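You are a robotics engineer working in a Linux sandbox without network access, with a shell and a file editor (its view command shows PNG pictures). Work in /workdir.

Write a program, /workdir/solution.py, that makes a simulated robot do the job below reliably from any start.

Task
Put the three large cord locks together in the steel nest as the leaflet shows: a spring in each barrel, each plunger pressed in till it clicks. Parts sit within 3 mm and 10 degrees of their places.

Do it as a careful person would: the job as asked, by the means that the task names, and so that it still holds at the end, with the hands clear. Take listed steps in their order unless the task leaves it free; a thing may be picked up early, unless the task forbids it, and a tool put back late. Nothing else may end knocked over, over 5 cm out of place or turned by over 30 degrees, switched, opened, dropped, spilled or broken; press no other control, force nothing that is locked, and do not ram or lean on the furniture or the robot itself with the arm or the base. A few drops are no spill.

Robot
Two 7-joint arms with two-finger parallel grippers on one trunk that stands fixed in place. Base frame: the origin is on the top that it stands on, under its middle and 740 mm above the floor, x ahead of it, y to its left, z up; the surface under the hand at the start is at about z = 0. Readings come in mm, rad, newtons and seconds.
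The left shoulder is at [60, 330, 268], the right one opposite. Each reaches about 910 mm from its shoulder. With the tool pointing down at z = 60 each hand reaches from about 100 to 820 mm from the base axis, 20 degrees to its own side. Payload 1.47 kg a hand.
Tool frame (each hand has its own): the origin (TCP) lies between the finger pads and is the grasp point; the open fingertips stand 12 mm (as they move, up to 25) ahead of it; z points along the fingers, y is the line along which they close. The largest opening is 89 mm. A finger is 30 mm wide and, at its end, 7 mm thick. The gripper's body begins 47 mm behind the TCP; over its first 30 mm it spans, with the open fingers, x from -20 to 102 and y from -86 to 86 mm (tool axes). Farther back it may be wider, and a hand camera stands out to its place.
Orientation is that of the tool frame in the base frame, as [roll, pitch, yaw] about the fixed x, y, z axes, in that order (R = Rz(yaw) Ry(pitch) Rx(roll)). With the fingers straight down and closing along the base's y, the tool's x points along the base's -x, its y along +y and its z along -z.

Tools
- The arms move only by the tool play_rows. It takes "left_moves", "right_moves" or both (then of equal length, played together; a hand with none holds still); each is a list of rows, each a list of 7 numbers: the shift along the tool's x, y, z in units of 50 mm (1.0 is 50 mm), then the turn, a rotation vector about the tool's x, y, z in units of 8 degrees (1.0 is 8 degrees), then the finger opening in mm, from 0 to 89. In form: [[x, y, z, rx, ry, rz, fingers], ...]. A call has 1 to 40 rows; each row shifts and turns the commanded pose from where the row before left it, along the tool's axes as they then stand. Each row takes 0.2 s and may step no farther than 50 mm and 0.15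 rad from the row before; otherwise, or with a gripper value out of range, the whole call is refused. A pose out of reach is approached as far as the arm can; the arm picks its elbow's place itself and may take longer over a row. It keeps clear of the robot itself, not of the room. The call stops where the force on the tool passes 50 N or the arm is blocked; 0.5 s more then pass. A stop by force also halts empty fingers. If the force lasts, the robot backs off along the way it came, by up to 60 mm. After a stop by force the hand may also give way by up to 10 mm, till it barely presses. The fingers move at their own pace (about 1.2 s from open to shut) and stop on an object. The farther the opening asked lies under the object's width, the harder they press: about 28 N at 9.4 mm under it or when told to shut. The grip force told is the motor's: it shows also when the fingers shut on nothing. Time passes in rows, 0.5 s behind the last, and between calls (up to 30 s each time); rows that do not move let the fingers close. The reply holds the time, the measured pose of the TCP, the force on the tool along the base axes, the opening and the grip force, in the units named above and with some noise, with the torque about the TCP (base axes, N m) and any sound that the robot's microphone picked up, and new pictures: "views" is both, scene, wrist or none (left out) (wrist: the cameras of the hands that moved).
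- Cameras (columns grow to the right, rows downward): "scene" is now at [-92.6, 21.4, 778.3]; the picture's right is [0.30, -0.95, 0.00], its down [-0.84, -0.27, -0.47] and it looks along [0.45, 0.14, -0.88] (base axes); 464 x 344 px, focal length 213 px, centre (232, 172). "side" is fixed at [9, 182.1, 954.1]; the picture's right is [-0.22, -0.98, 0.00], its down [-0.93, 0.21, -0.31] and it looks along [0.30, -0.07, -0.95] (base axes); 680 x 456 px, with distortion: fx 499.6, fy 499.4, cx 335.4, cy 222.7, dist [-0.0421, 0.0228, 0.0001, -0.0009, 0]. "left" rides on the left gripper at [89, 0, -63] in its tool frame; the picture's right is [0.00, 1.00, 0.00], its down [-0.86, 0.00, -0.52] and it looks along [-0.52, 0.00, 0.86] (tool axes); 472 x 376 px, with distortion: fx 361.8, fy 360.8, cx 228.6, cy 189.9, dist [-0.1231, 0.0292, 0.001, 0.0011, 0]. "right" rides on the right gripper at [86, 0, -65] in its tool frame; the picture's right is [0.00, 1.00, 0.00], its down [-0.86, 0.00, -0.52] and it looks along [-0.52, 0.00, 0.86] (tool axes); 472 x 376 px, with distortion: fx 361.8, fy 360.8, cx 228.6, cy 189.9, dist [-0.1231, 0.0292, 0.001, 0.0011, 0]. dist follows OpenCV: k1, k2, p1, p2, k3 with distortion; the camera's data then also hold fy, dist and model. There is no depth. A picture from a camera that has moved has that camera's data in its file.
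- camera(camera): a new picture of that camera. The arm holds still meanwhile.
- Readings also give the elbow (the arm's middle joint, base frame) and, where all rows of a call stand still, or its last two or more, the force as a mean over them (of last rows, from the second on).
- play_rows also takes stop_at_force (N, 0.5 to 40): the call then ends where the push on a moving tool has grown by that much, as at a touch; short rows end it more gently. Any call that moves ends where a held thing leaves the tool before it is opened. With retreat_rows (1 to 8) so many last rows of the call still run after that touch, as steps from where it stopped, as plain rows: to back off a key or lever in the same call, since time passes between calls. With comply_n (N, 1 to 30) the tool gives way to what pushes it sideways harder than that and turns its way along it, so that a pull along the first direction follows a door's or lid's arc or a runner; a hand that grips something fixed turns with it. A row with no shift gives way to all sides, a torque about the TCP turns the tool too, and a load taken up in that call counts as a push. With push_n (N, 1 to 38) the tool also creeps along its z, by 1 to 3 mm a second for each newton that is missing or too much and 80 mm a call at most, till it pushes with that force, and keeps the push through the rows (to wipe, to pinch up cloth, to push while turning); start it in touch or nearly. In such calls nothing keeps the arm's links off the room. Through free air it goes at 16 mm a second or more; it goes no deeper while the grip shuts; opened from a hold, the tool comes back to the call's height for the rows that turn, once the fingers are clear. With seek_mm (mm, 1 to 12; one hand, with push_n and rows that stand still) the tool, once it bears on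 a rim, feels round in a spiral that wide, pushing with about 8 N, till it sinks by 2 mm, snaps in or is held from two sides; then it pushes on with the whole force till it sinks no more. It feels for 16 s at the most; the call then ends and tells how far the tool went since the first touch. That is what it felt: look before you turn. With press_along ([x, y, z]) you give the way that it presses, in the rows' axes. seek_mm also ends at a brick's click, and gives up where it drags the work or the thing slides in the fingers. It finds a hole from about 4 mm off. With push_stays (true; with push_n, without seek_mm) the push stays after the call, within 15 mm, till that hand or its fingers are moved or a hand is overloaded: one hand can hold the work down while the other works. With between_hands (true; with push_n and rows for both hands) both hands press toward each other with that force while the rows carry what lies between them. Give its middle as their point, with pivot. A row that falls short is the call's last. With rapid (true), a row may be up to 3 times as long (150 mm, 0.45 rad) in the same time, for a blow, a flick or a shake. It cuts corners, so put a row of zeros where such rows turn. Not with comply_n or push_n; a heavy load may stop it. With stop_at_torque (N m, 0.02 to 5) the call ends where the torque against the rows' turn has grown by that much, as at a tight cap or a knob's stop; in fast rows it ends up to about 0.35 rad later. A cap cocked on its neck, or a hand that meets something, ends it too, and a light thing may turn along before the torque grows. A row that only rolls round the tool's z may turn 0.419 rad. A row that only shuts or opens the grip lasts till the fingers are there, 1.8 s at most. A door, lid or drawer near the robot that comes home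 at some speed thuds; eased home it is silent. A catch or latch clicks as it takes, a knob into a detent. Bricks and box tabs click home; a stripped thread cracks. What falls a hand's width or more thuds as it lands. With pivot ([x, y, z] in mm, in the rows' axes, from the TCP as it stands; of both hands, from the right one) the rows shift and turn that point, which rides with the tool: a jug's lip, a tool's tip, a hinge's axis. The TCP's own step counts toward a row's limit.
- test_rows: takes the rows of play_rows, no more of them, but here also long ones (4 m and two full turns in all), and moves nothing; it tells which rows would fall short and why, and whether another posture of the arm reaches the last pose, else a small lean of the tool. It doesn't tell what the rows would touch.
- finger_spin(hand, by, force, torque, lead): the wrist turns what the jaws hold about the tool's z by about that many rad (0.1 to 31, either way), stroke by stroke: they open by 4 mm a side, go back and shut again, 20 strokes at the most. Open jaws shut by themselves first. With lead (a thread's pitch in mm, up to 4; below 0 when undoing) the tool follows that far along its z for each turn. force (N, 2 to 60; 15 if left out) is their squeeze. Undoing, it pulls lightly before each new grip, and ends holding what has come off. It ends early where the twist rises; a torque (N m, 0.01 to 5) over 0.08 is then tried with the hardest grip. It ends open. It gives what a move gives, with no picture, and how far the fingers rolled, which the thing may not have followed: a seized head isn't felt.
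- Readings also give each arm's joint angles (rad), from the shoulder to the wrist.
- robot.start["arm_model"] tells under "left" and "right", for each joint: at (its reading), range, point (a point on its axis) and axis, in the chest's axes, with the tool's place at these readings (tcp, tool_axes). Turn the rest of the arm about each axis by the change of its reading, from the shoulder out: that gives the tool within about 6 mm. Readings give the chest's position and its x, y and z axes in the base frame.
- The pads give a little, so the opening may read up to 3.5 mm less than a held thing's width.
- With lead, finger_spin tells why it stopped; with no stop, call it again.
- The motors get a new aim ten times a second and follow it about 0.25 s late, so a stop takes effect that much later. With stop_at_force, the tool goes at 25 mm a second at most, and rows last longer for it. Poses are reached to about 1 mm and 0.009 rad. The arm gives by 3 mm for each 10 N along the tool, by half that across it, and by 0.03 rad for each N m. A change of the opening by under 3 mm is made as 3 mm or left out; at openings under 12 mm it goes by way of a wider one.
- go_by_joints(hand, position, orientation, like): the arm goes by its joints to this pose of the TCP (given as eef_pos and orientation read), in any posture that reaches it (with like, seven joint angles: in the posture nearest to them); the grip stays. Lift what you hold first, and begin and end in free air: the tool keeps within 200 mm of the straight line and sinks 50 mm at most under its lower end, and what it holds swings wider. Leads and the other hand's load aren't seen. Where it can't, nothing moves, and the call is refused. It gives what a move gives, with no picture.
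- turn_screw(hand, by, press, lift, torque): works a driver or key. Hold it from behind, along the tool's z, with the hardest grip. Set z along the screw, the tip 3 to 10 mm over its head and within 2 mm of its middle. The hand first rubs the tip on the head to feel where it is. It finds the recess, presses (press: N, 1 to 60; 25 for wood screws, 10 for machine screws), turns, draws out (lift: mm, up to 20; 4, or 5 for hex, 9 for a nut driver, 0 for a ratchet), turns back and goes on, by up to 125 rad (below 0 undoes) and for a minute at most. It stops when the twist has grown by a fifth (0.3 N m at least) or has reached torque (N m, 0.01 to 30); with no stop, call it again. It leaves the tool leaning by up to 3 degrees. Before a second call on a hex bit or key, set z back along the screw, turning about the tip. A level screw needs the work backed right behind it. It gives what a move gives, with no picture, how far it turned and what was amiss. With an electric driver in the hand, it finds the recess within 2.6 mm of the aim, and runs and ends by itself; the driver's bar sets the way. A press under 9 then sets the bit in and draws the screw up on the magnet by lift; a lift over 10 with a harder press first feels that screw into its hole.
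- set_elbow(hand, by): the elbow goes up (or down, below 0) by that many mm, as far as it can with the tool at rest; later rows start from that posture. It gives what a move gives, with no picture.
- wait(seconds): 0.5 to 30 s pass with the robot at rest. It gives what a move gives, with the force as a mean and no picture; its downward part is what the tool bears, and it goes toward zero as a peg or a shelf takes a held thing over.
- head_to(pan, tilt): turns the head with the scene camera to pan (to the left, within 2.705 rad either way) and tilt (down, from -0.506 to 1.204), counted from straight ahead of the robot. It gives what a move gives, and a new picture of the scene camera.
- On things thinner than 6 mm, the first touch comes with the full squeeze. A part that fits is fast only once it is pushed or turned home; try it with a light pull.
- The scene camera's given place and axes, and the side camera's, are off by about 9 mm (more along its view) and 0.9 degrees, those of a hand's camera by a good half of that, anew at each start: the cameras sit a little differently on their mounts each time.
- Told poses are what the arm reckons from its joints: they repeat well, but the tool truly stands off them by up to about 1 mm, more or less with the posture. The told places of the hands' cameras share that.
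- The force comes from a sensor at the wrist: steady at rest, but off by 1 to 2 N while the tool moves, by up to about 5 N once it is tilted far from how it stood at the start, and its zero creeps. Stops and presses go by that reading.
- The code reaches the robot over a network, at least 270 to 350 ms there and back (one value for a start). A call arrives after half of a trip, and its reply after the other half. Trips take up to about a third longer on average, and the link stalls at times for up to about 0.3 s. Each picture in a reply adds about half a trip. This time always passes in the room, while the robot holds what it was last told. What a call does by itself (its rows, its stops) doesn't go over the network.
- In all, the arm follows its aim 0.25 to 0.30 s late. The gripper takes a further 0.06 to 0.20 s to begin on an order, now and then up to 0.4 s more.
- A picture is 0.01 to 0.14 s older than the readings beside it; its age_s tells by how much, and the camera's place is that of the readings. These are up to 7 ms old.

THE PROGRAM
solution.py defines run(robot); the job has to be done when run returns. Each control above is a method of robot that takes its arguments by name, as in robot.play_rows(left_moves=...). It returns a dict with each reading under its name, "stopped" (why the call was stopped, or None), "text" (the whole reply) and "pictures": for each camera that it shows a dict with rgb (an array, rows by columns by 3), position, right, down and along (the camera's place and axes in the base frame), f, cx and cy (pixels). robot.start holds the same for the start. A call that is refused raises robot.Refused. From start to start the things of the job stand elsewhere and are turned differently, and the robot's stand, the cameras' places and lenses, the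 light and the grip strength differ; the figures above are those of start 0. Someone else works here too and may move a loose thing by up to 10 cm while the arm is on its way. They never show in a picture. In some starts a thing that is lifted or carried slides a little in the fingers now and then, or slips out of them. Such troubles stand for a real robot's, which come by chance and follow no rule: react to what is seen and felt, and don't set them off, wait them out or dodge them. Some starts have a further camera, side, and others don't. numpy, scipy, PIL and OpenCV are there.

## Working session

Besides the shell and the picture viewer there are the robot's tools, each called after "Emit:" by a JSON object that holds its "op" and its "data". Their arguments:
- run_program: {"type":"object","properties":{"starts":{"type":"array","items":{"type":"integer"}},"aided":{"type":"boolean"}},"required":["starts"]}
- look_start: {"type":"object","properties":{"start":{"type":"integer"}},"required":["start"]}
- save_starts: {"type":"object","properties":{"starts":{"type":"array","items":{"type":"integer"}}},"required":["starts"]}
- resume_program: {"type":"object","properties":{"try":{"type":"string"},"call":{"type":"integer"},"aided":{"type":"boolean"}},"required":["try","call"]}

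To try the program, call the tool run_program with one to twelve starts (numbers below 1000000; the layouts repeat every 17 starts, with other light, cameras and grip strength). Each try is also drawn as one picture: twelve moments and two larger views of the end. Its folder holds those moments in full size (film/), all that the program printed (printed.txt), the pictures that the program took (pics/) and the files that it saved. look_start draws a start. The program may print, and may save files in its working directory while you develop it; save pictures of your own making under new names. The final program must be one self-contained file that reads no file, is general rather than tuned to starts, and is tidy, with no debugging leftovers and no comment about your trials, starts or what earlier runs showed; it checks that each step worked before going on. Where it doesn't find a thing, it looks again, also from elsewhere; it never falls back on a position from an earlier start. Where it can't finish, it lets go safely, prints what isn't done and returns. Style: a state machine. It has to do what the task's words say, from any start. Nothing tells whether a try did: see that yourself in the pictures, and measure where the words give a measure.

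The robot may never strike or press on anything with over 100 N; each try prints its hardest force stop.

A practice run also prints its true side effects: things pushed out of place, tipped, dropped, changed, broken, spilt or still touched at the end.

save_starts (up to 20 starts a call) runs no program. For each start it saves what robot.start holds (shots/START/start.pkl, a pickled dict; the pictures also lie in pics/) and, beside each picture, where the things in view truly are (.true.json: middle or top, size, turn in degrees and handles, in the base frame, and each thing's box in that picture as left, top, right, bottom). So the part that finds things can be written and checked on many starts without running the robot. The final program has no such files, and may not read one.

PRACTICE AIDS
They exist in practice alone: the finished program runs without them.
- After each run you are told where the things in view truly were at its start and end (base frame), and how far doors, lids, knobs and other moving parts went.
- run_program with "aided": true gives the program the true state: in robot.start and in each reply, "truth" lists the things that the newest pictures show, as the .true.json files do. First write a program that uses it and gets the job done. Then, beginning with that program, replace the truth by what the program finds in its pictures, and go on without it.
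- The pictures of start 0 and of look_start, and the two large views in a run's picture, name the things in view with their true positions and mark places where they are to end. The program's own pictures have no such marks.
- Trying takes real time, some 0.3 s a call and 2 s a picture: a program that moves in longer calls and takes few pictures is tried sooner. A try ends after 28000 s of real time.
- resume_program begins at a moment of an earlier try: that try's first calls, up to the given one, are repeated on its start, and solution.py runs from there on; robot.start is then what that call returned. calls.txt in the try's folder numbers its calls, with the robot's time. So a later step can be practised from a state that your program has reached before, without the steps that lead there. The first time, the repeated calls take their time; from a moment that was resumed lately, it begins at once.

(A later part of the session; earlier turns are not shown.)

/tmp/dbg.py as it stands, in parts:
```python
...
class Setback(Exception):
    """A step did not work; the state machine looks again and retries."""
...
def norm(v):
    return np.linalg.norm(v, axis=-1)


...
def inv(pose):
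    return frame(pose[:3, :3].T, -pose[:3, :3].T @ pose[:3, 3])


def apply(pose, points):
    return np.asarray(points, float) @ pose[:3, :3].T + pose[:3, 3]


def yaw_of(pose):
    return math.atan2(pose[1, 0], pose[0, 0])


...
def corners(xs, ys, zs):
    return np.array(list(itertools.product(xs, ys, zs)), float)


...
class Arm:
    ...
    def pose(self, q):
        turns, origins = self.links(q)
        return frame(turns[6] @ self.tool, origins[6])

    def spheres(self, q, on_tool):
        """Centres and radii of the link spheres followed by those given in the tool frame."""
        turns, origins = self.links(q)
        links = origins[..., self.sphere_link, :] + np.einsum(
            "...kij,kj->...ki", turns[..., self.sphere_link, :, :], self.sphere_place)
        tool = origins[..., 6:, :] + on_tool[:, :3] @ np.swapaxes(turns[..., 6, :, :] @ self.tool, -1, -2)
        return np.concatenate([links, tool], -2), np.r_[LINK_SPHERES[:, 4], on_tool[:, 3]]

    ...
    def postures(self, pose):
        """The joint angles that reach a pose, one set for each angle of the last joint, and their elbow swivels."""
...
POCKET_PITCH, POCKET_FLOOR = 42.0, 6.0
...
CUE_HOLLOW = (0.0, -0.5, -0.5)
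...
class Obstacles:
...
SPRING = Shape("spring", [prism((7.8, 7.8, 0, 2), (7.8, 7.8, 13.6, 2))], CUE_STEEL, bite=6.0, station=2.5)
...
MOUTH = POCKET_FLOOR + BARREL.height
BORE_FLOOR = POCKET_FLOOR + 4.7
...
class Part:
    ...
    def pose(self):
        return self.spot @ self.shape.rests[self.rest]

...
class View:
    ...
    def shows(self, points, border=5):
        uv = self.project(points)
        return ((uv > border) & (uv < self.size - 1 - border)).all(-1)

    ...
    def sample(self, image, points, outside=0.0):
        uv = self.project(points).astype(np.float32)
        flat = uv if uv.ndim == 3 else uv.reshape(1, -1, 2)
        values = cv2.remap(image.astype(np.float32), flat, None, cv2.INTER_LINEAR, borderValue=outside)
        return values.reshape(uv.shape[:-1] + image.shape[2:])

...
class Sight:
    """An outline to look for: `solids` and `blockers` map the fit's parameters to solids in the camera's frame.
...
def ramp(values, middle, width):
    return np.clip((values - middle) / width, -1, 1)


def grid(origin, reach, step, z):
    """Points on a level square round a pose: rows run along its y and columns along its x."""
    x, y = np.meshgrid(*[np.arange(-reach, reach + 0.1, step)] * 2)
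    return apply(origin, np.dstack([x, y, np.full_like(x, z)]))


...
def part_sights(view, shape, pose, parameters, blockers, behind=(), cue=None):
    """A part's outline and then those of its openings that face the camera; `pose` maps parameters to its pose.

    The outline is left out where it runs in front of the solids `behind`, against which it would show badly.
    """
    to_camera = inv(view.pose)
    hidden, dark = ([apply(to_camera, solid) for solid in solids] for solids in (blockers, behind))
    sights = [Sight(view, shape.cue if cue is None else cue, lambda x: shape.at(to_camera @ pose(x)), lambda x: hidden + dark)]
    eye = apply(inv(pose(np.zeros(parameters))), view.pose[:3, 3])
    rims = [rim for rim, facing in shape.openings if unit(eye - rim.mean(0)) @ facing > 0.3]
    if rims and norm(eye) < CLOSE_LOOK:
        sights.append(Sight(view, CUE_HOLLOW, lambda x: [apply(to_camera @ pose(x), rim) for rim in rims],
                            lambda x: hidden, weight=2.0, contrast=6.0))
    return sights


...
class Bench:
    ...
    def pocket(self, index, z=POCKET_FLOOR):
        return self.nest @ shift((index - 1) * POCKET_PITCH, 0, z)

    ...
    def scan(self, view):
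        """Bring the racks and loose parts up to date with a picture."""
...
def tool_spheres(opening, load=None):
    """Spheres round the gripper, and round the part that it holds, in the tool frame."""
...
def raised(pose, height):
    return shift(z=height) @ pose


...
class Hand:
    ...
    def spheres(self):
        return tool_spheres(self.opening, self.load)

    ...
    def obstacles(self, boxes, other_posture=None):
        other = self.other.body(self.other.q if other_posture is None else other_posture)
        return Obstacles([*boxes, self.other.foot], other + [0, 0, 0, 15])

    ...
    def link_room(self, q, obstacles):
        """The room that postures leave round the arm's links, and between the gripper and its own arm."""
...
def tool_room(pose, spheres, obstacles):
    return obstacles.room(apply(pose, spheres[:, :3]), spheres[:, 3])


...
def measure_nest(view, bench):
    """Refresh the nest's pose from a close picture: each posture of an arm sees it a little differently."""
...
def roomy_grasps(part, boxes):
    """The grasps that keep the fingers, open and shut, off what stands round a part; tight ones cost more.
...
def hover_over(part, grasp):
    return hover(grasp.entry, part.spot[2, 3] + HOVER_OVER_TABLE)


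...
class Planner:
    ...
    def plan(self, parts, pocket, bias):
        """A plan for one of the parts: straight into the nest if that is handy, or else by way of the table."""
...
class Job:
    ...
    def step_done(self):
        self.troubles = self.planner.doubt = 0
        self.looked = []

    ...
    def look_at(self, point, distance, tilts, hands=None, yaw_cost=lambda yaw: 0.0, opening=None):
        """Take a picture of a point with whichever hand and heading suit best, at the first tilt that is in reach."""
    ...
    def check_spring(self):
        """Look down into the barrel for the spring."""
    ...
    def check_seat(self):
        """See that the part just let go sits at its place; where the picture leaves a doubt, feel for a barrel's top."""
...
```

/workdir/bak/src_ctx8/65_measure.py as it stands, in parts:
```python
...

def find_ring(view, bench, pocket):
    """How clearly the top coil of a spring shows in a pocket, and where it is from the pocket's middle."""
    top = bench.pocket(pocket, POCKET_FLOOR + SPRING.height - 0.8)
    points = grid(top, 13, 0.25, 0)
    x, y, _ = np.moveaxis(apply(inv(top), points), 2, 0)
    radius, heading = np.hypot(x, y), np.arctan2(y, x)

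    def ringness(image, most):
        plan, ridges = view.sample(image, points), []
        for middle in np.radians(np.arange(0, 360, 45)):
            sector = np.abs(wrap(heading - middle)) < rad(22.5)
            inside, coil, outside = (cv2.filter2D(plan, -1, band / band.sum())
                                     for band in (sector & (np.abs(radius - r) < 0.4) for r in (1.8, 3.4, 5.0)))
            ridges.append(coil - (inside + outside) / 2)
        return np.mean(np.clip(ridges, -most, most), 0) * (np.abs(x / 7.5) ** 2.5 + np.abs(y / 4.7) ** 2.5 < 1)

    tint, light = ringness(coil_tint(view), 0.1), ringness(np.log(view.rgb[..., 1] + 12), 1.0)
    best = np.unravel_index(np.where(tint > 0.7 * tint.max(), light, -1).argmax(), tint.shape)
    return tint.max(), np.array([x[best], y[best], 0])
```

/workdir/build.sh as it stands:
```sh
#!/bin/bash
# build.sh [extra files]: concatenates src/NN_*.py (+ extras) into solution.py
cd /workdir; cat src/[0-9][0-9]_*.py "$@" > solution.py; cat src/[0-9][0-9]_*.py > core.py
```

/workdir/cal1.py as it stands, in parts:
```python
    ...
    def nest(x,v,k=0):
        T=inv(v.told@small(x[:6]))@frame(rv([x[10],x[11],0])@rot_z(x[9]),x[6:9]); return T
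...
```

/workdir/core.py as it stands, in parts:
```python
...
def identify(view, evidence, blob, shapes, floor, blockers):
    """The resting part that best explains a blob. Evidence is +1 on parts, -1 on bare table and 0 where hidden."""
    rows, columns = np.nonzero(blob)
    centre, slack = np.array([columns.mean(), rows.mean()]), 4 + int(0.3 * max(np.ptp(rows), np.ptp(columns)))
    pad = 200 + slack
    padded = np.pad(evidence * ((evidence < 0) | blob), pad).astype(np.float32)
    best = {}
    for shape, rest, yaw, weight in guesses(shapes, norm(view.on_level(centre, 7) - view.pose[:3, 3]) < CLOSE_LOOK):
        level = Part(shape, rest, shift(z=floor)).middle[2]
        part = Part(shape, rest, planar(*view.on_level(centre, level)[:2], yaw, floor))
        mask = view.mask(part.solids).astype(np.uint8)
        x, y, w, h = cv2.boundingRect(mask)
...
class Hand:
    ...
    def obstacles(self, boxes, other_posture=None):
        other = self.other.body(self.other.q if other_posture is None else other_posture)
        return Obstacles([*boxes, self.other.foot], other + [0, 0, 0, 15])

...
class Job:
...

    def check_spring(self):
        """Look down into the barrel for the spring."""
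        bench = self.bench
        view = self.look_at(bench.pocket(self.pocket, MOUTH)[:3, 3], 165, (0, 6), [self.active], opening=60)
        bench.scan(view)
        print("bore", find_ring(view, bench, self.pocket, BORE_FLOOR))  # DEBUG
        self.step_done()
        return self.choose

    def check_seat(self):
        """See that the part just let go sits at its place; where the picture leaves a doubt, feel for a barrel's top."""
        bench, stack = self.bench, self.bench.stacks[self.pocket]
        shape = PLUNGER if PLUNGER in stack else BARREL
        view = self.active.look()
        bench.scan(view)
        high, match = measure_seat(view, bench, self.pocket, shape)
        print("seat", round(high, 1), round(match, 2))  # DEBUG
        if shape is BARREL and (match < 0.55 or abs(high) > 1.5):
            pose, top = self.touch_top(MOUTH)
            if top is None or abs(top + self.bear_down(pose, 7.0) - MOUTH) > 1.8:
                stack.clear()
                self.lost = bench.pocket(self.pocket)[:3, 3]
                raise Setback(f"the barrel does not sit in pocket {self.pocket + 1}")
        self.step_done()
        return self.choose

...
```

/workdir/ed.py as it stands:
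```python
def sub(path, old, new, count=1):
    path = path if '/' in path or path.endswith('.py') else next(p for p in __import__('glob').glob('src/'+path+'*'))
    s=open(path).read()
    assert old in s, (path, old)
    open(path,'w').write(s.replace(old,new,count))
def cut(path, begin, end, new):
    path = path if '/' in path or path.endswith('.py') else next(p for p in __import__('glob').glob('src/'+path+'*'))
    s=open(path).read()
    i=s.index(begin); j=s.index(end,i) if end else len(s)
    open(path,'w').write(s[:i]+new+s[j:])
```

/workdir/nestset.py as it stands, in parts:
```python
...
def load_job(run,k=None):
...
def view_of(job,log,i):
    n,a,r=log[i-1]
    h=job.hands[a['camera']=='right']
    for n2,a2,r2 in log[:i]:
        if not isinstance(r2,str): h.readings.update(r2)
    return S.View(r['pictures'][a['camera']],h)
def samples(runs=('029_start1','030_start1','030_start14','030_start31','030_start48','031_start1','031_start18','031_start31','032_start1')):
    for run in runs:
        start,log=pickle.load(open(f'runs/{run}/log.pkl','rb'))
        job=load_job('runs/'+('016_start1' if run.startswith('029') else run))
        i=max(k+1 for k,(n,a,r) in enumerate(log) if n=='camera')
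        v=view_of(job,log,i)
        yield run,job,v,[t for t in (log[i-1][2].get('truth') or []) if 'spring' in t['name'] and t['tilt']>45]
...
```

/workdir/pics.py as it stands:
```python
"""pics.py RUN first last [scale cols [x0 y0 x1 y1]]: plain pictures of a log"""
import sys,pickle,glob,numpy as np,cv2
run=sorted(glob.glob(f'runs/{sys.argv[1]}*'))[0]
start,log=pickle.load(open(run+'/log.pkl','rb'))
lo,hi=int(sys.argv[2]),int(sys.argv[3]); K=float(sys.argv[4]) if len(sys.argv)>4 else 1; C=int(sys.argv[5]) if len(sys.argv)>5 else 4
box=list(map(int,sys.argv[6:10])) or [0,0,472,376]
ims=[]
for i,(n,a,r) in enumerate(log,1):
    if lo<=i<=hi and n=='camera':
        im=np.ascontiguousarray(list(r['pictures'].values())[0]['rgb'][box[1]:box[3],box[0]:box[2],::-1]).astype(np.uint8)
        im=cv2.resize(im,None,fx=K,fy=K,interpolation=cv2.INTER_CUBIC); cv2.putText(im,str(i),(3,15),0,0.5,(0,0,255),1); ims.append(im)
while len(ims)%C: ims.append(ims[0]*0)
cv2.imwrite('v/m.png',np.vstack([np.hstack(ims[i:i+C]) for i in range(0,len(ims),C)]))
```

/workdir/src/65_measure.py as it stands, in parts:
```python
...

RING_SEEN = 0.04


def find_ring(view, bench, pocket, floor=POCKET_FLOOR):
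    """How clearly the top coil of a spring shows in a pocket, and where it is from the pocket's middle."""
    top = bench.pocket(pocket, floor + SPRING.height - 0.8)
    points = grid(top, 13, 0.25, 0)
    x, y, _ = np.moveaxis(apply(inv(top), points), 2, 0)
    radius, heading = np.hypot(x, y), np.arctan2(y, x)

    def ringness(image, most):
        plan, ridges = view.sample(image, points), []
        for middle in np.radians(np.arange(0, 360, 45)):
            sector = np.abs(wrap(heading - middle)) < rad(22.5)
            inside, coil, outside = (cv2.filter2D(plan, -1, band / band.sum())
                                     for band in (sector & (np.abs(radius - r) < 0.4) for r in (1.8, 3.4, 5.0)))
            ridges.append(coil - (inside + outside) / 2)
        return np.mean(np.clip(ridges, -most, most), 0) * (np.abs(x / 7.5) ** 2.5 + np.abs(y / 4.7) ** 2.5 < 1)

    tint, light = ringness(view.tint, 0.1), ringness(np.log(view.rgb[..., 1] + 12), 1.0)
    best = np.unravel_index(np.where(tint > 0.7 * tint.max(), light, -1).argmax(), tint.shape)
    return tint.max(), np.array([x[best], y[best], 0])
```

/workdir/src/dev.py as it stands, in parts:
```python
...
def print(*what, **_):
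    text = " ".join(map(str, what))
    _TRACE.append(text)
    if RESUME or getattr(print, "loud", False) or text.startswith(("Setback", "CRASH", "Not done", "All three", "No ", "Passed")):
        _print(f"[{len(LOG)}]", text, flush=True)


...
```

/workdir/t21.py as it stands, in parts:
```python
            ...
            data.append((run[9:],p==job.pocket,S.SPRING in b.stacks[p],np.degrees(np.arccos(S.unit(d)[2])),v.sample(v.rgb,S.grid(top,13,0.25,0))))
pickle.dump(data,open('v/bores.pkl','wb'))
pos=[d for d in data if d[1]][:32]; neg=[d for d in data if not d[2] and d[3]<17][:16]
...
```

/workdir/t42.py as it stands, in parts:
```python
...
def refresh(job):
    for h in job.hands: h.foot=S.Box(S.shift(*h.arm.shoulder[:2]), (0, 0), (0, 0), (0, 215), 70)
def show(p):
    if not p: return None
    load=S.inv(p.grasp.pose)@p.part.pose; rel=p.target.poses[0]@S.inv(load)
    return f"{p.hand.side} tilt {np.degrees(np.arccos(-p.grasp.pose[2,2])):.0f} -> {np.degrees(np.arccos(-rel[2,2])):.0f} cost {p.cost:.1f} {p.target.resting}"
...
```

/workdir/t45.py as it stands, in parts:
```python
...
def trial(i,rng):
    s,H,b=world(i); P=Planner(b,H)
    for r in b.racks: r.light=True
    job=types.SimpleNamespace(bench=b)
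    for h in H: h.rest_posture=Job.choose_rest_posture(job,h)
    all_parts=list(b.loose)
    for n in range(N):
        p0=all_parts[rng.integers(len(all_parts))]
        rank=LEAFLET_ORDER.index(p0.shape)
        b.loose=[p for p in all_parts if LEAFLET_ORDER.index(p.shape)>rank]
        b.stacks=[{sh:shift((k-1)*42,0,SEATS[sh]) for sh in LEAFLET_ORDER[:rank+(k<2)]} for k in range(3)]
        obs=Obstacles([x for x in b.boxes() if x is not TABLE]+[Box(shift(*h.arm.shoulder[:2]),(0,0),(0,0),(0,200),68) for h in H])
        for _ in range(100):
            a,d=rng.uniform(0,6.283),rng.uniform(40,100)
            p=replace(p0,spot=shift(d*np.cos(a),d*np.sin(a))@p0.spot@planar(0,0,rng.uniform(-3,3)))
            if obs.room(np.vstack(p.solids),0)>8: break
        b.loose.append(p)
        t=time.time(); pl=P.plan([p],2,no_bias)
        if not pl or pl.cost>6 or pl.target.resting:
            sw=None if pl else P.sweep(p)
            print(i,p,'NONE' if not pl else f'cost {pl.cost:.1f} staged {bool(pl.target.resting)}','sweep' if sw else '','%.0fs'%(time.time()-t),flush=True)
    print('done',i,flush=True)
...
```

```bash
cd /workdir && python3 - <<'E'
from ed import *
sub('40','''    rows, columns = np.nonzero(blob)
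    centre, slack''','''    if SPRING in shapes:    # thin coils blur into the ground, so that they show too small
        grown = cv2.dilate(np.float32(evidence * blob), None)
        blob = (grown > 0) & ((evidence < 0) | blob)
        evidence = np.where(blob, grown, evidence)
    rows, columns = np.nonzero(blob)
    centre, slack''')
sub('60','other + [0, 0, 0, 15])','other + [0, 0, 0, 8])')
E
./build.sh; cat > t44.py <<'E'
exec(open('t42.py').read().split("job=load_job")[0])
job=load_job('runs/038_start106',max(k for k in pickle.load(open('runs/038_start106/snaps.pkl','rb')) if k<135)); refresh(job)
P=job.planner; part=[p for p in job.bench.loose if p.shape is S.SPRING][0]
boxes=job.bench.boxes(without=part)
print(show(P.plan([part],2,S.no_bias)))
for h in job.hands:
  obs=h.obstacles(boxes,h.other.rest_posture)
  for g in S.roomy_grasps(part,boxes):
    f=S.tool_spheres(g.opening); above=S.hover_over(part,g)
    tilt=round(np.degrees(np.arccos(-g.pose[2,2])))
    if any(S.tool_room(S.raised(g.entry,l),f,obs)<0 for l in (0,7,15,28)): continue
    q,sw=h.arm.postures(above)
    if not len(q): continue
    room=h.link_room(q,obs)
    if room.max()<-8: continue
    q=q[room.argmax()]
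    centres, radii = h.arm.spheres(q, np.vstack([S.PALM_SPHERES, (0, 0, -10, 45)])); links=len(S.LINK_SPHERES)
    to_self = S.norm(centres[..., links:, None, :] - centres[..., None, :15, :]) - radii[links:, None] - radii[:15]
    per=S.Obstacles([h.foot]).room(centres[13:,None], radii[13:,None])
    print(h.side,tilt,'above',S.tool_room(above,f,obs).round(1),'links',obs.room(centres[2:links],radii[2:links]+14).round(1),'foot',per.min().round(1),per.argmin()+13-links,'self',(to_self.min()-8).round(1))
E
python3 t44.py
```

```text
left tilt 32 -> 32 cost 2.6 None
left 30 above 0.5 links 13.7 foot 343.9 -8 self 128.7
left 32 above 0.5 links 17.3 foot 302.5 -8 self 136.2
left 32 above 3.0 links 11.9 foot 286.1 -8 self 136.9
left 32 above 5.6 links 14.4 foot 285.3 -8 self 136.9
left 30 above 0.9 links 3.5 foot 289.7 -8 self 136.7
left 32 above 1.5 links 5.0 foot 270.2 -8 self 132.0
left 32 above 4.0 links 7.3 foot 269.1 -8 self 132.0
left 32 above 2.3 links -1.1 foot 270.1 -8 self 131.4
right 45 above 52.7 links 111.7 foot -6.0 13 self 28.9
right 45 above 52.7 links 111.8 foot -4.6 13 self 38.9
right 45 above 52.7 links 114.1 foot -4.0 13 self 40.7
right 45 above 52.7 links 83.7 foot -4.2 13 self 11.4
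right 45 above 52.7 links 69.6 foot -5.2 13 self 26.6
right 45 above 52.7 links 31.1 foot -7.0 13 self 35.0
```

```bash
cd /workdir && sed -i 's/^N=14/N=40/; s/if not pl or pl.cost>6 or pl.target.resting:/if not pl or pl.cost>7:/' t45.py && export OMP_NUM_THREADS=1 && (nohup python3 t45.py 4 1 5 0 > /tmp/mc.txt 2>&1 &); cat > t51.py <<'E'
from nestset import *
import cv2,re
pos,neg=[],[]
for run in sorted(glob.glob('runs/038_*')):
    start,log=pickle.load(open(run+'/log.pkl','rb'))
    snaps=pickle.load(open(run+'/snaps.pkl','rb'))
    tr=open(run+'/trace.txt').read()
    items=[(int(p),int(c),False) for p,c in re.findall(r'empty bore (\d) (\d+)',tr)]
    for c0 in map(int,re.findall(r'== check_spring call (\d+)',tr)):
        c=next(c for c in range(c0+1,len(log)) if log[c-1][0]=='camera')
        items.append((load_job(run,c0).pocket,c,True))
    for p,c,has in items:
        job=load_job(run,max(k for k in snaps if k<c)); v=view_of(job,log,c); S.measure_nest(v,job.bench)
        top=job.bench.pocket(p,S.BORE_FLOOR+S.SPRING.height-0.8)
        pts=S.grid(top,13,0.25,0)
        plan=np.dstack([v.sample(v.rgb[...,k].copy(),pts) for k in range(3)])
        (pos if has else neg).append((run[-3:],p,c,plan,S.apply(S.inv(top),v.pose[:3,3])))
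pickle.dump((pos,neg),open('bores.pkl','wb'))
def sheet(L):
    t=[]
    for r,p,c,plan,eye in L:
        im=np.clip(255*(plan/255)**0.5*1.2,0,255).astype(np.uint8)[...,::-1].copy(); cv2.putText(im,f'{r} {c}',(1,10),0,0.35,(0,255,255),1); t.append(im)
    t+=[np.zeros_like(t[0])]*(-len(t)%12)
    return np.vstack([np.hstack(t[i:i+12]) for i in range(0,len(t),12)])
cv2.imwrite('v/m.png',np.vstack([sheet(pos),sheet(neg)]))
print(len(pos),len(neg))
E
python3 t51.py
```

```text
35 24
```

View /workdir/v/m.png

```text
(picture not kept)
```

```bash
cd /workdir && cat /tmp/mc.txt; cat > t52.py <<'E'
import pickle,numpy as np,cv2
np.set_printoptions(precision=2,suppress=True,linewidth=200)
pos,neg=pickle.load(open('bores.pkl','rb'))
def score(plan):
    g=np.log(plan[...,1]+12).astype(np.float32)
    g=cv2.blur(g,(3,9))   # 0.25 mm steps
    c=52; best=-9
    for dy in range(-4,5,2):
        line=g[c+dy]
        for dx in range(-10,11):
            m=c+dx; hole=line[m-4:m+5].mean()
            s=min(line[m-13],line[m+13])-hole
            outer=min(line[m-20],line[m+20])
            best=max(best,min(s,max(line[m-13]-line[m-20],line[m+13]-line[m+20])))
    return best
print(np.sort([score(p[3]) for p in pos])); print(np.sort([score(p[3]) for p in neg]))
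E
python3 t52.py
```

```text
4 plunger (flat) at (142, -299) NONE  1s
4 plunger (flat) at (152, -309) NONE  1s
4 plunger (flat) at (144, -262) cost 7.0 staged True  7s
done 4
1 plunger (flat) at (304, -266) cost 7.7 staged True  2s
1 barrel (upright) at (94, -14) NONE  0s
done 1
5 barrel (upright) at (469, 297) NONE  0s
done 5
done 0
[0.36 0.37 0.45 0.49 0.53 0.64 0.7  0.73 0.75 0.75 0.78 0.79 0.8  0.83 0.85 0.87 0.88 0.89 0.9  0.9  0.91 0.92 0.93 0.95 0.97 1.01 1.05 1.07 1.1  1.15 1.16 1.17 1.23 1.27 1.28]
[0.02 0.02 0.03 0.03 0.03 0.04 0.04 0.04 0.05 0.05 0.06 0.06 0.06 0.06 0.06 0.07 0.07 0.09 0.1  0.11 0.11 0.12 0.12 0.18]
```

```bash
cd /workdir && python3 - <<'E'
from ed import *
sub('65','''def find_ring(view, bench, pocket, floor=POCKET_FLOOR):''','''def find_ring(view, bench, pocket):''')
sub('65','''top = bench.pocket(pocket, floor + SPRING.height - 0.8)''','''top = bench.pocket(pocket, POCKET_FLOOR + SPRING.height - 0.8)''')
s=open('src/65_measure.py').read().rstrip('\n')+'''


def coil_in_bore(view, bench, pocket):
    """How clearly a barrel's bore, seen from straight above, shows a light coil between its dark middle and ends."""
    top = bench.pocket(pocket, BORE_FLOOR + SPRING.height - 0.8)
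    patches = corners(np.arange(-2.5, 2.6, 0.25), (-1, 0, 1), [0])[:, None] + corners((-0.25, 0, 0.25), np.linspace(-1, 1, 5), [0])
    light = np.log(view.rgb[..., 1] + 12)
    middle, *sides = (view.sample(light, apply(top, patches + [x, 0, 0])).mean(1) for x in (0, -3.25, 3.25, -5, 5))
    coils, ends = np.array(sides[:2]), np.array(sides[2:])
    return np.minimum(coils.min(0) - middle, (coils - ends).max(0)).max()


'''
open('src/65_measure.py','w').write(s)
sub('65','RING_SEEN = 0.04\n','RING_SEEN, COIL_SEEN = 0.04, 0.25\n')
cut('80','    def check_spring(self):','    def check_seat(self):','''    def check_spring(self):
        """Look down into the barrel for the spring; if it does not show, look once more from another heading."""
        bench, headings = self.bench, []

        def novelty(yaw):
            return sum(3 * abs(math.cos(yaw - before)) for before in headings)

        for _ in range(2):
            view = self.look_at(bench.pocket(self.pocket, MOUTH)[:3, 3], 165, (0, 6), yaw_cost=novelty, opening=60)
            headings.append(yaw_of(view.tool) - yaw_of(bench.nest))
            bench.scan(view)
            print("bore", round(coil_in_bore(view, bench, self.pocket), 2))  # DEBUG
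            if coil_in_bore(view, bench, self.pocket) > COIL_SEEN:
                self.step_done()
                return self.choose
        del bench.stacks[self.pocket][SPRING]
        self.lost = bench.pocket(self.pocket)[:3, 3]
        raise Setback(f"there is no spring in barrel {self.pocket + 1}")

''')
E
./build.sh; cat > t53.py <<'E'
from nestset import *
pos,neg=pickle.load(open('bores.pkl','rb'))
out={True:[],False:[]}
for run in sorted(glob.glob('runs/038_*')):
    start,log=pickle.load(open(run+'/log.pkl','rb'))
    snaps=pickle.load(open(run+'/snaps.pkl','rb'))
    for has,L in ((True,pos),(False,neg)):
        for r,p,c,_,_ in L:
            if r!=run[-3:]: continue
            job=load_job(run,max(k for k in snaps if k<c)); v=view_of(job,log,c); S.measure_nest(v,job.bench)
            out[has].append(S.coil_in_bore(v,job.bench,p))
for k in out: print(k,np.sort(out[k]))
E
python3 t53.py; sed -n '/call 8[0-9] /,/call 19[0-9] /p' runs/038_start112/trace.txt | cut -c1-150 | head -110
```

```text
True [0.37 0.38 0.49 0.5  0.56 0.65 0.68 0.69 0.71 0.73 0.73 0.79 0.8  0.82 0.82 0.83 0.85 0.86 0.86 0.86 0.87 0.94 0.94 0.95 0.96 1.01 1.03 1.04 1.06 1.11 1.16 1.17 1.24 1.25 1.26]
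False [0.02 0.02 0.03 0.03 0.03 0.04 0.04 0.05 0.05 0.05 0.05 0.06 0.06 0.06 0.07 0.07 0.07 0.09 0.1  0.1  0.11 0.12 0.12 0.19]
```

```bash
cd /workdir && grep -v "^flip\|^   lean " runs/038_start112/trace.txt | cut -c1-150 | sed -n 1,150p
```

```text
== locate call 0 t=0
== survey call 1 t=2
   loose: barrel (upright) at (108, 26); spring (upright) at (574, -242); plunger (flat) at (434, -377); spring (upright) at (643, -331); plunger (fla
== approach call 20 t=39 left barrel (upright) at (409, -67) cost 0.1/0.0 tilt 0 pocket 0
== take call 23 t=48
grip 14.9 0.0 [ 0.4   0.02 -0.13] [0.2 0.1 0.3]
== carry call 27 t=56
load 0.78 [0.08 0.08 0.06] [-0.11 -0.01 -0.03] 14.9
nest [-0.22 -0.1   0.07]
== insert call 29 t=58
insert True [-0.17 -0.25 -0.34] [0.1 0.2 0.3]
== leave_in_place call 31 t=65
== check_seat call 34 t=69
seat -0.5 0.95
== approach call 35 t=69 left barrel (upright) at (315, -247) cost 0.2/0.0 tilt 0 pocket 1
== take call 38 t=74
grip 14.9 0.0 [-0.13  0.11 -0.03] [0.3 0.1 0.2]
== carry call 42 t=82
load 0.83 [-0.27  0.01 -0.08] [-0.05  0.05 -0.01] 14.9
nest [-0.3   1.15  0.28]
== insert call 44 t=84
insert True [-0.05 -0.17 10.39] [-0.2  0.1  0.2]
   leaned [-0.25  0.13  6.89] [-0.6  0.3  0.2]
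insert True [-0.11 -0.09 -0.21] [0.  0.1 0.4]
== leave_in_place call 49 t=95
== check_seat call 52 t=99
seat -0.4 0.86
== approach call 53 t=99 left barrel (upright) at (108, 26) cost 2.9/2.5 tilt 15 pocket 2
== take call 56 t=104
grip 20.1 0.0 [ 0.59  0.48 -0.65] [0.1 0.1 0. ]
== carry call 60 t=113
load 0.51 [ 0.61 -0.05 -0.47] [-0.01  1.   -0.04] 20.1
nest [-0.07 -0.49  0.12]
== insert call 62 t=116
insert True [-0.02 -0.57 11.61] [ 0.1 -0.2  0.5]
   leaned [ 0.08 -0.57 11.61] [-1.7  2.1  5.4]
insert True [-0.24 -0.71 11.71] [ 0.  -0.5  0.6]
insert True [-0.59 -1.64 12.01] [-0.8 -2.3  0.9]
   leaned [-0.49 -1.94 11.71] [-1.7 -1.9  4.4]
insert True [-0.21 -1.08 11.71] [ 0.  -0.8  0.9]
insert True [ 0.06 -0.1  13.31] [0.5 0.4 0. ]
   leaned [ 0.56 -0.1  13.01] [-0.1  2.   4. ]
insert True [-0.   -0.1  12.51] [ 0.5  0.5 -0.1]
   leaned [ 1.1   0.   11.81] [0.7 1.7 2.9]
insert True [-0.08 -0.18 11.61] [-0.1  0.2  0.4]
   leaned [ 0.12 -0.48 11.61] [-1.5  3.5  5.7]
insert True [ 0.12 -0.98 12.01] [ 1.  -0.7  0.7]
insert True [-0.19 -0.5  12.81] [0.2 0.4 0.1]
   leaned [-0.09 -0.5  12.81] [-1.5  2.7  4.9]
insert True [ 0.21 -0.6  11.71] [0.4 0.  0.3]
   leaned [ 0.11 -0.5  11.71] [0.  1.  4.3]
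insert True [-0.99 -0.6  11.71] [0.  0.1 0.5]
insert True [ 0.06 -1.04 11.81] [ 0.7 -0.5  0.5]
   leaned [-0.04 -0.94 11.81] [0.2 0.7 4.4]
insert True [-0.32 -1.22 11.91] [ 0.9 -0.7  1. ]
insert True [-0.12 -0.97 14.21] [ 0.2 -0.2  0.5]
   leaned [ 0.18 -1.37 14.21] [-0.2  0.8  4.5]
insert True [-0.74 -1.49 14.11] [ 0.3 -0.1  0.5]
insert True [-0.41 -0.67 14.11] [ 0.3 -0.3  0.4]
   leaned [-0.01 -1.17 14.11] [-0.7  0.9  4.7]
insert True [-0.43 -1.23 14.11] [ 0.5 -0.4  0.4]
Setback in insert: the barrel does not go in
== recover call 112 t=186
== carry call 113 t=188
load 0.49 [ 0.29  0.01 -0.16] [-0.06  0.45  0.03] 20.1
nest [-0.08  0.13 -0.1 ]
== insert call 115 t=189
insert True [-0.34 -0.13 11.79] [0.2 0.2 0.3]
   leaned [-0.24 -0.23 11.79] [-1.4  2.4  5.3]
insert True [-0.38 -0.89 11.79] [ 0.1 -1.   0.7]
insert True [-1.12 -1.1  12.39] [-0.8 -2.1  0.5]
   leaned [-0.92 -1.5  11.89] [-1.8 -2.1  3.6]
insert True [ 0.   -1.06 11.79] [-0.3 -0.8  0.7]
   leaned [ 0.   -1.06 11.79] [-1.9  0.2  4.8]
insert True [ 0.06 -0.84 11.79] [ 0.3 -0.4  0.3]
insert True [ 0.43  0.24 13.19] [0.6 0.3 0.1]
   leaned [ 1.33  0.34 12.69] [0.  2.  3.4]
insert True [ 0.73  0.54 11.79] [0.1 0.5 0.7]
   leaned [ 0.73  0.44 11.79] [-0.3  2.8  5.1]
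insert True [ 0.25 -0.16 11.89] [ 0.8 -0.2  0.4]
insert True [-0.22  0.34 11.89] [0.2 0.4 0.3]
   leaned [-0.12  0.24 11.89] [-1.7  4.2  5.5]
insert True [-0.44 -0.46 11.79] [0.2 0.2 0.4]
insert True [ 0.03 -1.2  12.09] [ 0.8 -1.   0.9]
   leaned [-0.07 -1.1  12.09] [ 0.4 -1.2  4.1]
insert True [ 0.07 -0.82 11.99] [ 0.5 -0.5  0.5]
insert True [ 0.05 -0.33 14.29] [ 0.1 -0.1  0.7]
   leaned [ 0.35 -0.73 14.29] [-1.1  1.2  5. ]
insert True [ 0.39 -0.11 14.39] [ 0.4 -0.1  0.6]
insert True [-0.04 -0.33 14.09] [ 0.5 -0.3  0.3]
   leaned [ 0.36 -0.73 14.09] [-0.9  1.2  4.7]
insert True [ 0.22  0.09 14.19] [0.3 0.1 0.5]
Setback in insert: the barrel does not go in
== recover call 162 t=257
== carry call 163 t=259
== set_down call 165 t=261
set down at [0.5  0.1  0.48]
== size_up_pocket call 170 t=272
ring left 0.013 [7. 2. 0.]
== approach call 174 t=280 left barrel (upright) at (314, -216) cost 0.9/0.0 tilt 0 pocket 2
== take call 178 t=287
grip 14.9 0.0 [-0.44 -0.27 -0.43] [ 0.4 -0.4  0.4]
== carry call 182 t=296
load 0.84 [-0.31  0.07  0.05] [-0.09 -0.29 -0.02] 14.9
nest [0.54 0.47 0.25]
== insert call 184 t=297
insert True [-0.33  0.    9.75] [ 0.2 -0.2 -0.2]
   leaned [-0.43  0.    6.65] [-0.5  0.6 -0.4]
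insert False [-0.33 -0.04 -0.55] [ 0.3 -0.2  1.1]
== leave_in_place call 189 t=307
== check_seat call 192 t=311
seat -0.2 0.9
empty bore 0 196
empty bore 2 198
== approach call 198 t=319 right spring (upright) at (574, -242) cost 1.1/0.0 tilt 0 pocket 0
== take call 203 t=330
grip 8.1 0.0 [-0.11  0.14  0.26] [-0.3 -0.2  0.6]
== carry call 207 t=340
nest [-0.07 -0.44 -0.65]
== insert call 209 t=342
insert False [-0.11  0.24 -0.2 ] [-0.5 -0.3  0.4]
== leave_in_place call 211 t=347
== check_spring call 214 t=351
bore (np.float32(0.09977981), array([ 0.5 , -0.25,  0.  ]))
== approach call 217 t=355 right spring (upright) at (643, -331) cost 0.5/0.0 tilt 0 pocket 1
== take call 220 t=362
grip 7.8 0.0 [-0.43  0.46  0.16] [-0.2 -0.3  0.7]
== carry call 224 t=371
nest [0.49 0.22 0.02]
== insert call 226 t=374
insert False [ 0.41  0.08 -0.28] [-0.1 -0.6  0.8]
== leave_in_place call 228 t=379
== check_spring call 231 t=384
bore (np.float32(0.09698865), array([ 0.5, -0.5,  0. ]))
== approach call 234 t=388 right spring (upright) at (442, -217) cost 3.0/2.9 tilt 0 pocket 2
== take call 240 t=396
grip 8.1 0.0 [-0.08  0.16  0.46] [-0.3 -0.3  0.6]
== carry call 246 t=410
nest [-0.21  0.25 -0.3 ]
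== insert call 248 t=411
insert False [-0.1   0.12 -0.15] [ 0.  -0.5  0.5]
== leave_in_place call 250 t=416
== check_spring call 253 t=420
bore (np.float32(0.099455886), array([ 0.5 , -0.75,  0.  ]))
== approach call 256 t=424 right plunger (flat) at (499, -146) cost 0.7/0.0 tilt 55 pocket 0
== take call 259 t=428
grip 18.0 1.0 [ 0.97  0.04 -0.52] [-0.4 -1.1  0.1]
== carry call 265 t=441
load 0.92 [ 0.12 -0.03 -0.48] [0.03 0.19 0.  ] 18.0
nest [ 0.04 -0.23 -0.18]
```

```bash
cd /workdir && cat > t54.py <<'E'
from nestset import *
run='runs/038_start112'
start,log=pickle.load(open(run+'/log.pkl','rb'))
snaps=pickle.load(open(run+'/snaps.pkl','rb'))
for c in (56,62,115,165):
    r=log[c-1][2]
    job=load_job(run,c)
    h=job.plan.hand
    print(c,log[c-1][0],[(t['name'],t['centre'],t['yaw'],t['tilt']) for t in r.get('truth',[]) if 'barrel' in t['name'] or 'nest' in t['name']])
    if h.load: p=h.pose@h.load.in_tool
    else: p=job.plan.part.pose
    print('   believed',S.apply(p,S.UP*17.95),np.degrees(S.yaw_of(p)),np.degrees(np.arccos(p[2,2])), 'nest',job.bench.nest[:3,3],np.degrees(S.yaw_of(job.bench.nest)))
E
python3 t54.py; python3 pics.py 038_start112 54 62 2 2 130 100 340 376 >/dev/null
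```

```text
56 camera [('large lock barrel', [347.0, -124.0, 24.0], -45.0, 0), ('large lock barrel', [377.0, -153.0, 24.0], 135.0, 0), ('large lock barrel', [108.0, 26.0, 18.0], 76.0, 0), ('barrel rack', [250.0, -12.0, 9.0], -45.0, 0)]
   believed [106.65  26.64  17.95] 94.68536205233745 0.0 nest [ 376.86 -152.91   -0.04] -45.00201233881305
62 camera [('large lock barrel', [347.0, -124.0, 24.0], -45.0, 0), ('large lock barrel', [377.0, -153.0, 24.0], 135.0, 0), ('large lock barrel', [407.0, -182.0, 90.0], 116.0, 0), ('barrel rack', [250.0, -12.0, 9.0], -45.0, 0)]
   believed [ 407.23 -182.26   89.64] 135.03579299114907 1.1606929372876715 nest [ 376.47 -153.21    0.09] -45.01396903212981
115 camera [('large lock barrel', [347.0, -124.0, 24.0], -45.0, 0), ('large lock barrel', [377.0, -153.0, 24.0], 135.0, 0), ('large lock barrel', [407.0, -183.0, 90.0], 115.0, 1), ('barrel rack', [250.0, -12.0, 9.0], -45.0, 0)]
   believed [ 406.49 -182.79   90.12] 134.96297381799303 0.44591816077920404 nest [ 376.51 -153.06   -0.01] -45.00827193860958
165 camera [('large lock barrel', [347.0, -124.0, 24.0], -45.0, 0), ('large lock barrel', [377.0, -153.0, 24.0], 135.0, 0), ('large lock barrel', [315.0, -216.0, 70.0], 114.0, 1), ('barrel rack', [250.0, -12.0, 9.0], -45.0, 0)]
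   believed [ 314.58 -216.45   70.03] 134.83334262343985 0.10622758728188254 nest [ 376.51 -153.06   -0.01] -45.00827193860958
```

View /workdir/v/m.png

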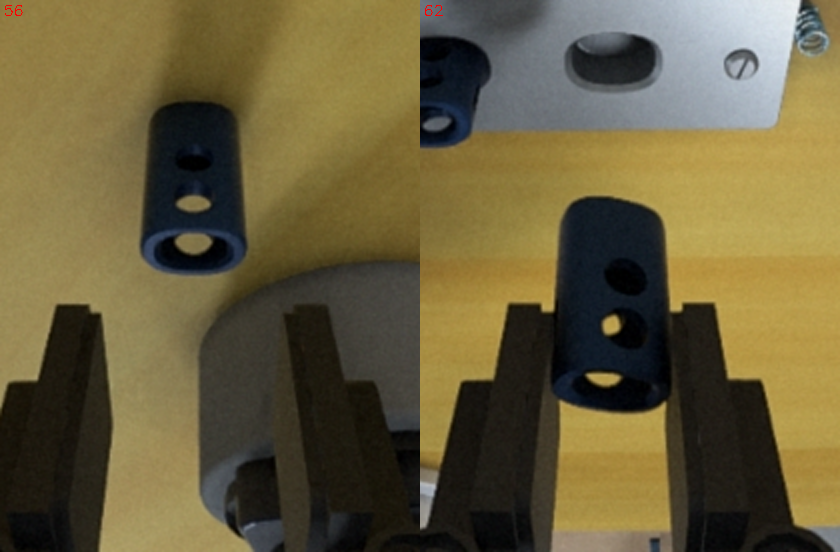

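```bash
cd /workdir && python3 - <<'E'
s=open('core.py').read()
old='''Sight(view, CUE_HOLLOW, lambda x'''
new='''Sight(view, hollow(view), lambda x'''
assert old in s; s=s.replace(old,new)
s+='''
MODE=0
def hollow(view):
    r,g,b=view.rgb.transpose(2,0,1)
    if MODE==0: return CUE_HOLLOW
    if MODE==1: return -np.clip((g+b)/2*ramp(b-r,0,6).clip(0,1),0,255)
    if MODE==2: return -np.clip(b-r,0,255)
    if MODE==3: return -np.clip(np.minimum((g+b)/2,2*(b-r)),0,255)
    if MODE==4: return -np.clip(1.3*b-0.7*r,0,255)
'''
open('/tmp/dbg.py','w').write(s)
E
cat > t55.py <<'E'
from nestset import *
errs={}
for run in sys.argv[1:]:
    start,log=pickle.load(open(run+'/log.pkl','rb'))
    snaps=pickle.load(open(run+'/snaps.pkl','rb'))
    first=min(k for k,(n,d) in snaps.items() if n=='choose')
    for c in range(first,len(log)+1):
        if log[c-1][0]!='camera' or isinstance(log[c-1][2],str): continue
        ts=[t for t in log[c-1][2].get('truth') or [] if t['name'].endswith('barrel') and t['centre'][2]<20]
        if not ts: continue
        job=load_job(run,max([k for k in snaps if first<=k<c] or [first]))
        v=view_of(job,log,c)
        ts=[t for t in ts if v.shows(np.array([t['centre']],float),35).all() and np.linalg.norm(t['centre']-v.pose[:3,3])<230]
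        if not ts: continue
        for t in ts:
            row=[]
            for m in range(5):
                S.MODE=m; job.bench.loose=[]; job.bench.scan(v)
                ps=[p for p in job.bench.loose if p.shape is S.BARREL and np.linalg.norm(p.middle-t['centre'])<15]
                e=((np.degrees(S.yaw_of(ps[0].spot))-t['yaw'])+90)%180-90 if ps else np.nan
                row.append(f"{ps[0].rest[:2] if ps else '--'} {e:5.1f}")
                if ps and t['tilt']<20: errs.setdefault(m,[]).append(abs(e))
            print(run[-3:],c,round(t['tilt']),' | '.join(row))
for k in sorted(errs): print(k,len(errs[k]),np.mean(errs[k]).round(2),np.max(errs[k]).round(1))
E
export OMP_NUM_THREADS=1; (SRC=/tmp/dbg.py python3 t55.py runs/038_start10[2-7] > /tmp/a.txt 2>&1 & SRC=/tmp/dbg.py python3 t55.py runs/038_start10[89] runs/038_start11*  > /tmp/b.txt 2>&1; wait); cat /tmp/a.txt /tmp/b.txt
```

```text
102 21 0 up   0.3 | up  -2.9 | up  -2.4 | up  -4.5 | up  -3.8
102 21 0 up   0.7 | up   0.5 | up  -2.9 | up   0.6 | up  -0.5
102 24 0 up   0.5 | up   0.2 | up  -0.5 | up  -0.0 | up   0.6
102 30 0 up  -0.3 | up  -1.3 | up  -1.7 | up  -1.5 | up  -0.4
102 42 0 up   0.1 | up   0.1 | up   0.5 | up  -0.0 | up  -0.2
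102 57 0 up  -0.3 | up  -0.3 | up  -2.4 | up  -1.5 | up  -0.4
103 24 0 up  -0.4 | up  -0.2 | up   0.7 | up   0.2 | up  -0.4
103 39 0 up  -0.2 | up  -0.3 | up   0.2 | up  -0.6 | up  -0.5
103 74 0 up  -0.1 | up  -0.1 | up  -0.1 | up  -0.4 | up  -0.2
103 88 0 up  -1.1 | up  -1.2 | up  -2.9 | up  -3.1 | up  -1.3
103 97 0 up  -0.4 | up  -0.3 | up   1.2 | up   0.1 | up  -0.4
103 112 0 up  -0.7 | up  -0.6 | up   0.4 | up   0.0 | up  -0.7
103 125 0 up  -0.6 | up  -0.1 | up   1.4 | up  -0.2 | up  -0.4
103 143 90 fl  90.0 | fl  90.0 | fl  89.9 | fl -90.0 | fl  90.0
103 160 90 fl -89.9 | fl -89.9 | fl -89.8 | fl -89.9 | fl -89.9
104 23 0 up  -0.4 | up  -0.4 | up  -1.1 | up   1.6 | up  -0.4
104 26 0 up   0.2 | up   0.2 | up  -0.4 | up   0.7 | up   0.4
104 46 0 up   0.4 | up   0.1 | up  -0.3 | up   2.1 | up   0.5
104 67 0 up   0.4 | up   0.3 | up   1.7 | up   0.3 | up   0.4
105 21 0 up   0.3 | up   0.3 | up  -0.2 | up  -0.1 | up   0.3
105 24 0 up   0.5 | up   0.6 | up   1.8 | up   1.2 | up   0.4
105 30 0 up  -0.3 | up  -0.4 | up   0.0 | up  -0.3 | up  -0.1
105 30 0 up   0.9 | up   0.7 | up   2.0 | up   0.7 | up   0.7
105 39 0 up   0.3 | up  -0.2 | up  -0.4 | up   0.1 | up   0.3
105 39 0 up   0.8 | up   0.2 | up   1.2 | up   0.7 | up   0.7
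105 42 0 up  -0.1 | up  -0.1 | up   0.9 | up  -0.0 | up  -0.1
105 60 0 up   0.7 | up   0.8 | up   1.6 | up   0.6 | up   0.8
106 21 0 up   0.4 | up   0.1 | up  -2.2 | up  -0.3 | up   0.5
106 21 0 up  -1.0 | up  -1.8 | up  -3.1 | up  -2.1 | up  -1.1
106 26 0 up   0.5 | up  -0.6 | up  -0.3 | up  -0.8 | up   0.5
106 33 0 up   0.1 | up   0.1 | up  -0.5 | up   0.2 | up  -0.3
106 45 0 up   0.6 | up   0.4 | up  -0.9 | up  -1.2 | up   0.6
106 63 0 up  -0.2 | up  -0.3 | up   1.6 | up   0.4 | up  -0.2
107 28 0 up  30.8 | up  30.6 | up  29.5 | up  29.8 | up  31.0
107 43 0 up  -0.3 | up   0.1 | up   0.7 | up   1.4 | up   1.5
107 48 0 up  -0.2 | up  -0.2 | up  -0.1 | up  -0.1 | up   0.3
107 68 0 up   0.5 | up   0.5 | up  -0.5 | up   0.5 | up   0.5
107 85 0 up  -0.1 | up  -0.1 | up   0.9 | up  -0.2 | up   0.0
0 36 1.28 30.8
1 36 1.31 30.6
2 36 1.92 29.5
3 36 1.62 29.8
4 36 1.43 31.0
108 20 0 up   0.2 | up   0.5 | up   0.6 | up  -0.4 | up   0.6
108 20 0 up  -0.5 | up  -0.7 | up  -0.7 | up  -1.7 | up  -0.6
108 23 0 up  -0.2 | up  -0.2 | up  -0.2 | up  -0.5 | up  -0.2
108 29 0 up  -0.7 | up   1.3 | up  -0.1 | up   0.9 | up  -0.1
108 41 0 up  -0.7 | up  -0.5 | up   0.3 | up  -1.0 | up  -0.6
108 44 0 up   0.3 | up   0.9 | up  -1.0 | up   1.2 | up   0.5
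108 66 0 up   0.2 | up  -1.6 | up   0.5 | up  -0.7 | up  -0.4
109 23 0 up  -0.2 | up  -0.6 | up  -0.7 | up  -1.0 | up  -0.3
109 23 0 up   0.3 | up   0.2 | up  -1.0 | up  -0.5 | up  -0.1
109 41 0 up   0.9 | up   0.9 | up   0.4 | up  -0.4 | up   0.8
109 59 0 up  -0.1 | up  -0.1 | up  -1.0 | up  -0.8 | up  -0.4
112 23 0 up  -0.3 | up  -0.3 | up  -0.2 | up   1.0 | up  -0.3
112 38 0 up  -0.3 | up  -0.3 | up   0.7 | up  -0.4 | up  -0.1
112 56 0 up  -0.3 | up  -0.1 | up   0.8 | up  -0.6 | up   0.4
112 174 0 up  -0.5 | up  -0.5 | up  -1.8 | up  -0.1 | up  -0.4
112 178 0 up   0.1 | up   0.1 | up   0.6 | up   0.6 | up  -0.0
114 21 0 up  -0.5 | up  -0.6 | up   0.1 | up  -0.5 | up  -0.4
114 24 0 up   0.1 | up   0.1 | up  -1.1 | up  -0.9 | up   0.8
114 39 0 up  -0.0 | up   0.1 | up  -1.2 | up  -0.7 | up  -0.6
114 60 0 up   0.5 | up   0.5 | up  -0.6 | up   0.4 | up   0.4
116 21 0 up  -0.4 | up  -0.2 | up   0.6 | up  -0.3 | up   0.0
116 25 0 up  -0.8 | up  -0.4 | up   0.6 | up   0.4 | up   0.1
116 37 0 up  -0.7 | up  -0.3 | up   0.7 | up   0.3 | up   0.0
116 71 0 up  -0.9 | up  -0.6 | up   0.2 | up  -0.4 | up  -0.4
116 75 0 up   0.9 | up   1.2 | up   2.6 | up   1.2 | up   0.8
116 91 0 up  -0.7 | up  -0.5 | up   1.1 | up  -0.7 | up  -0.7
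116 106 0 up  -0.1 | up  -0.1 | up   1.2 | up  -0.1 | up  -0.3
116 124 0 up  -0.1 | up  -0.1 | up   0.4 | up  -0.4 | up  -0.2
118 22 0 up  -1.2 | up   0.0 | up   0.4 | up   0.7 | up  -0.2
118 26 0 up  -0.0 | up  -0.0 | up  -1.8 | up  -0.5 | up  -0.3
118 42 0 up  -0.4 | up  -0.4 | up   0.6 | up  -0.3 | up  -0.2
118 54 0 up  -0.7 | up  -1.3 | up  -3.9 | up  -1.3 | up  -0.7
118 60 0 up  -0.7 | up  -0.7 | up  -0.3 | up  -0.7 | up  -0.3
0 33 0.44 1.2
1 33 0.47 1.6
2 33 0.85 3.9
3 33 0.66 1.7
4 33 0.37 0.8
```

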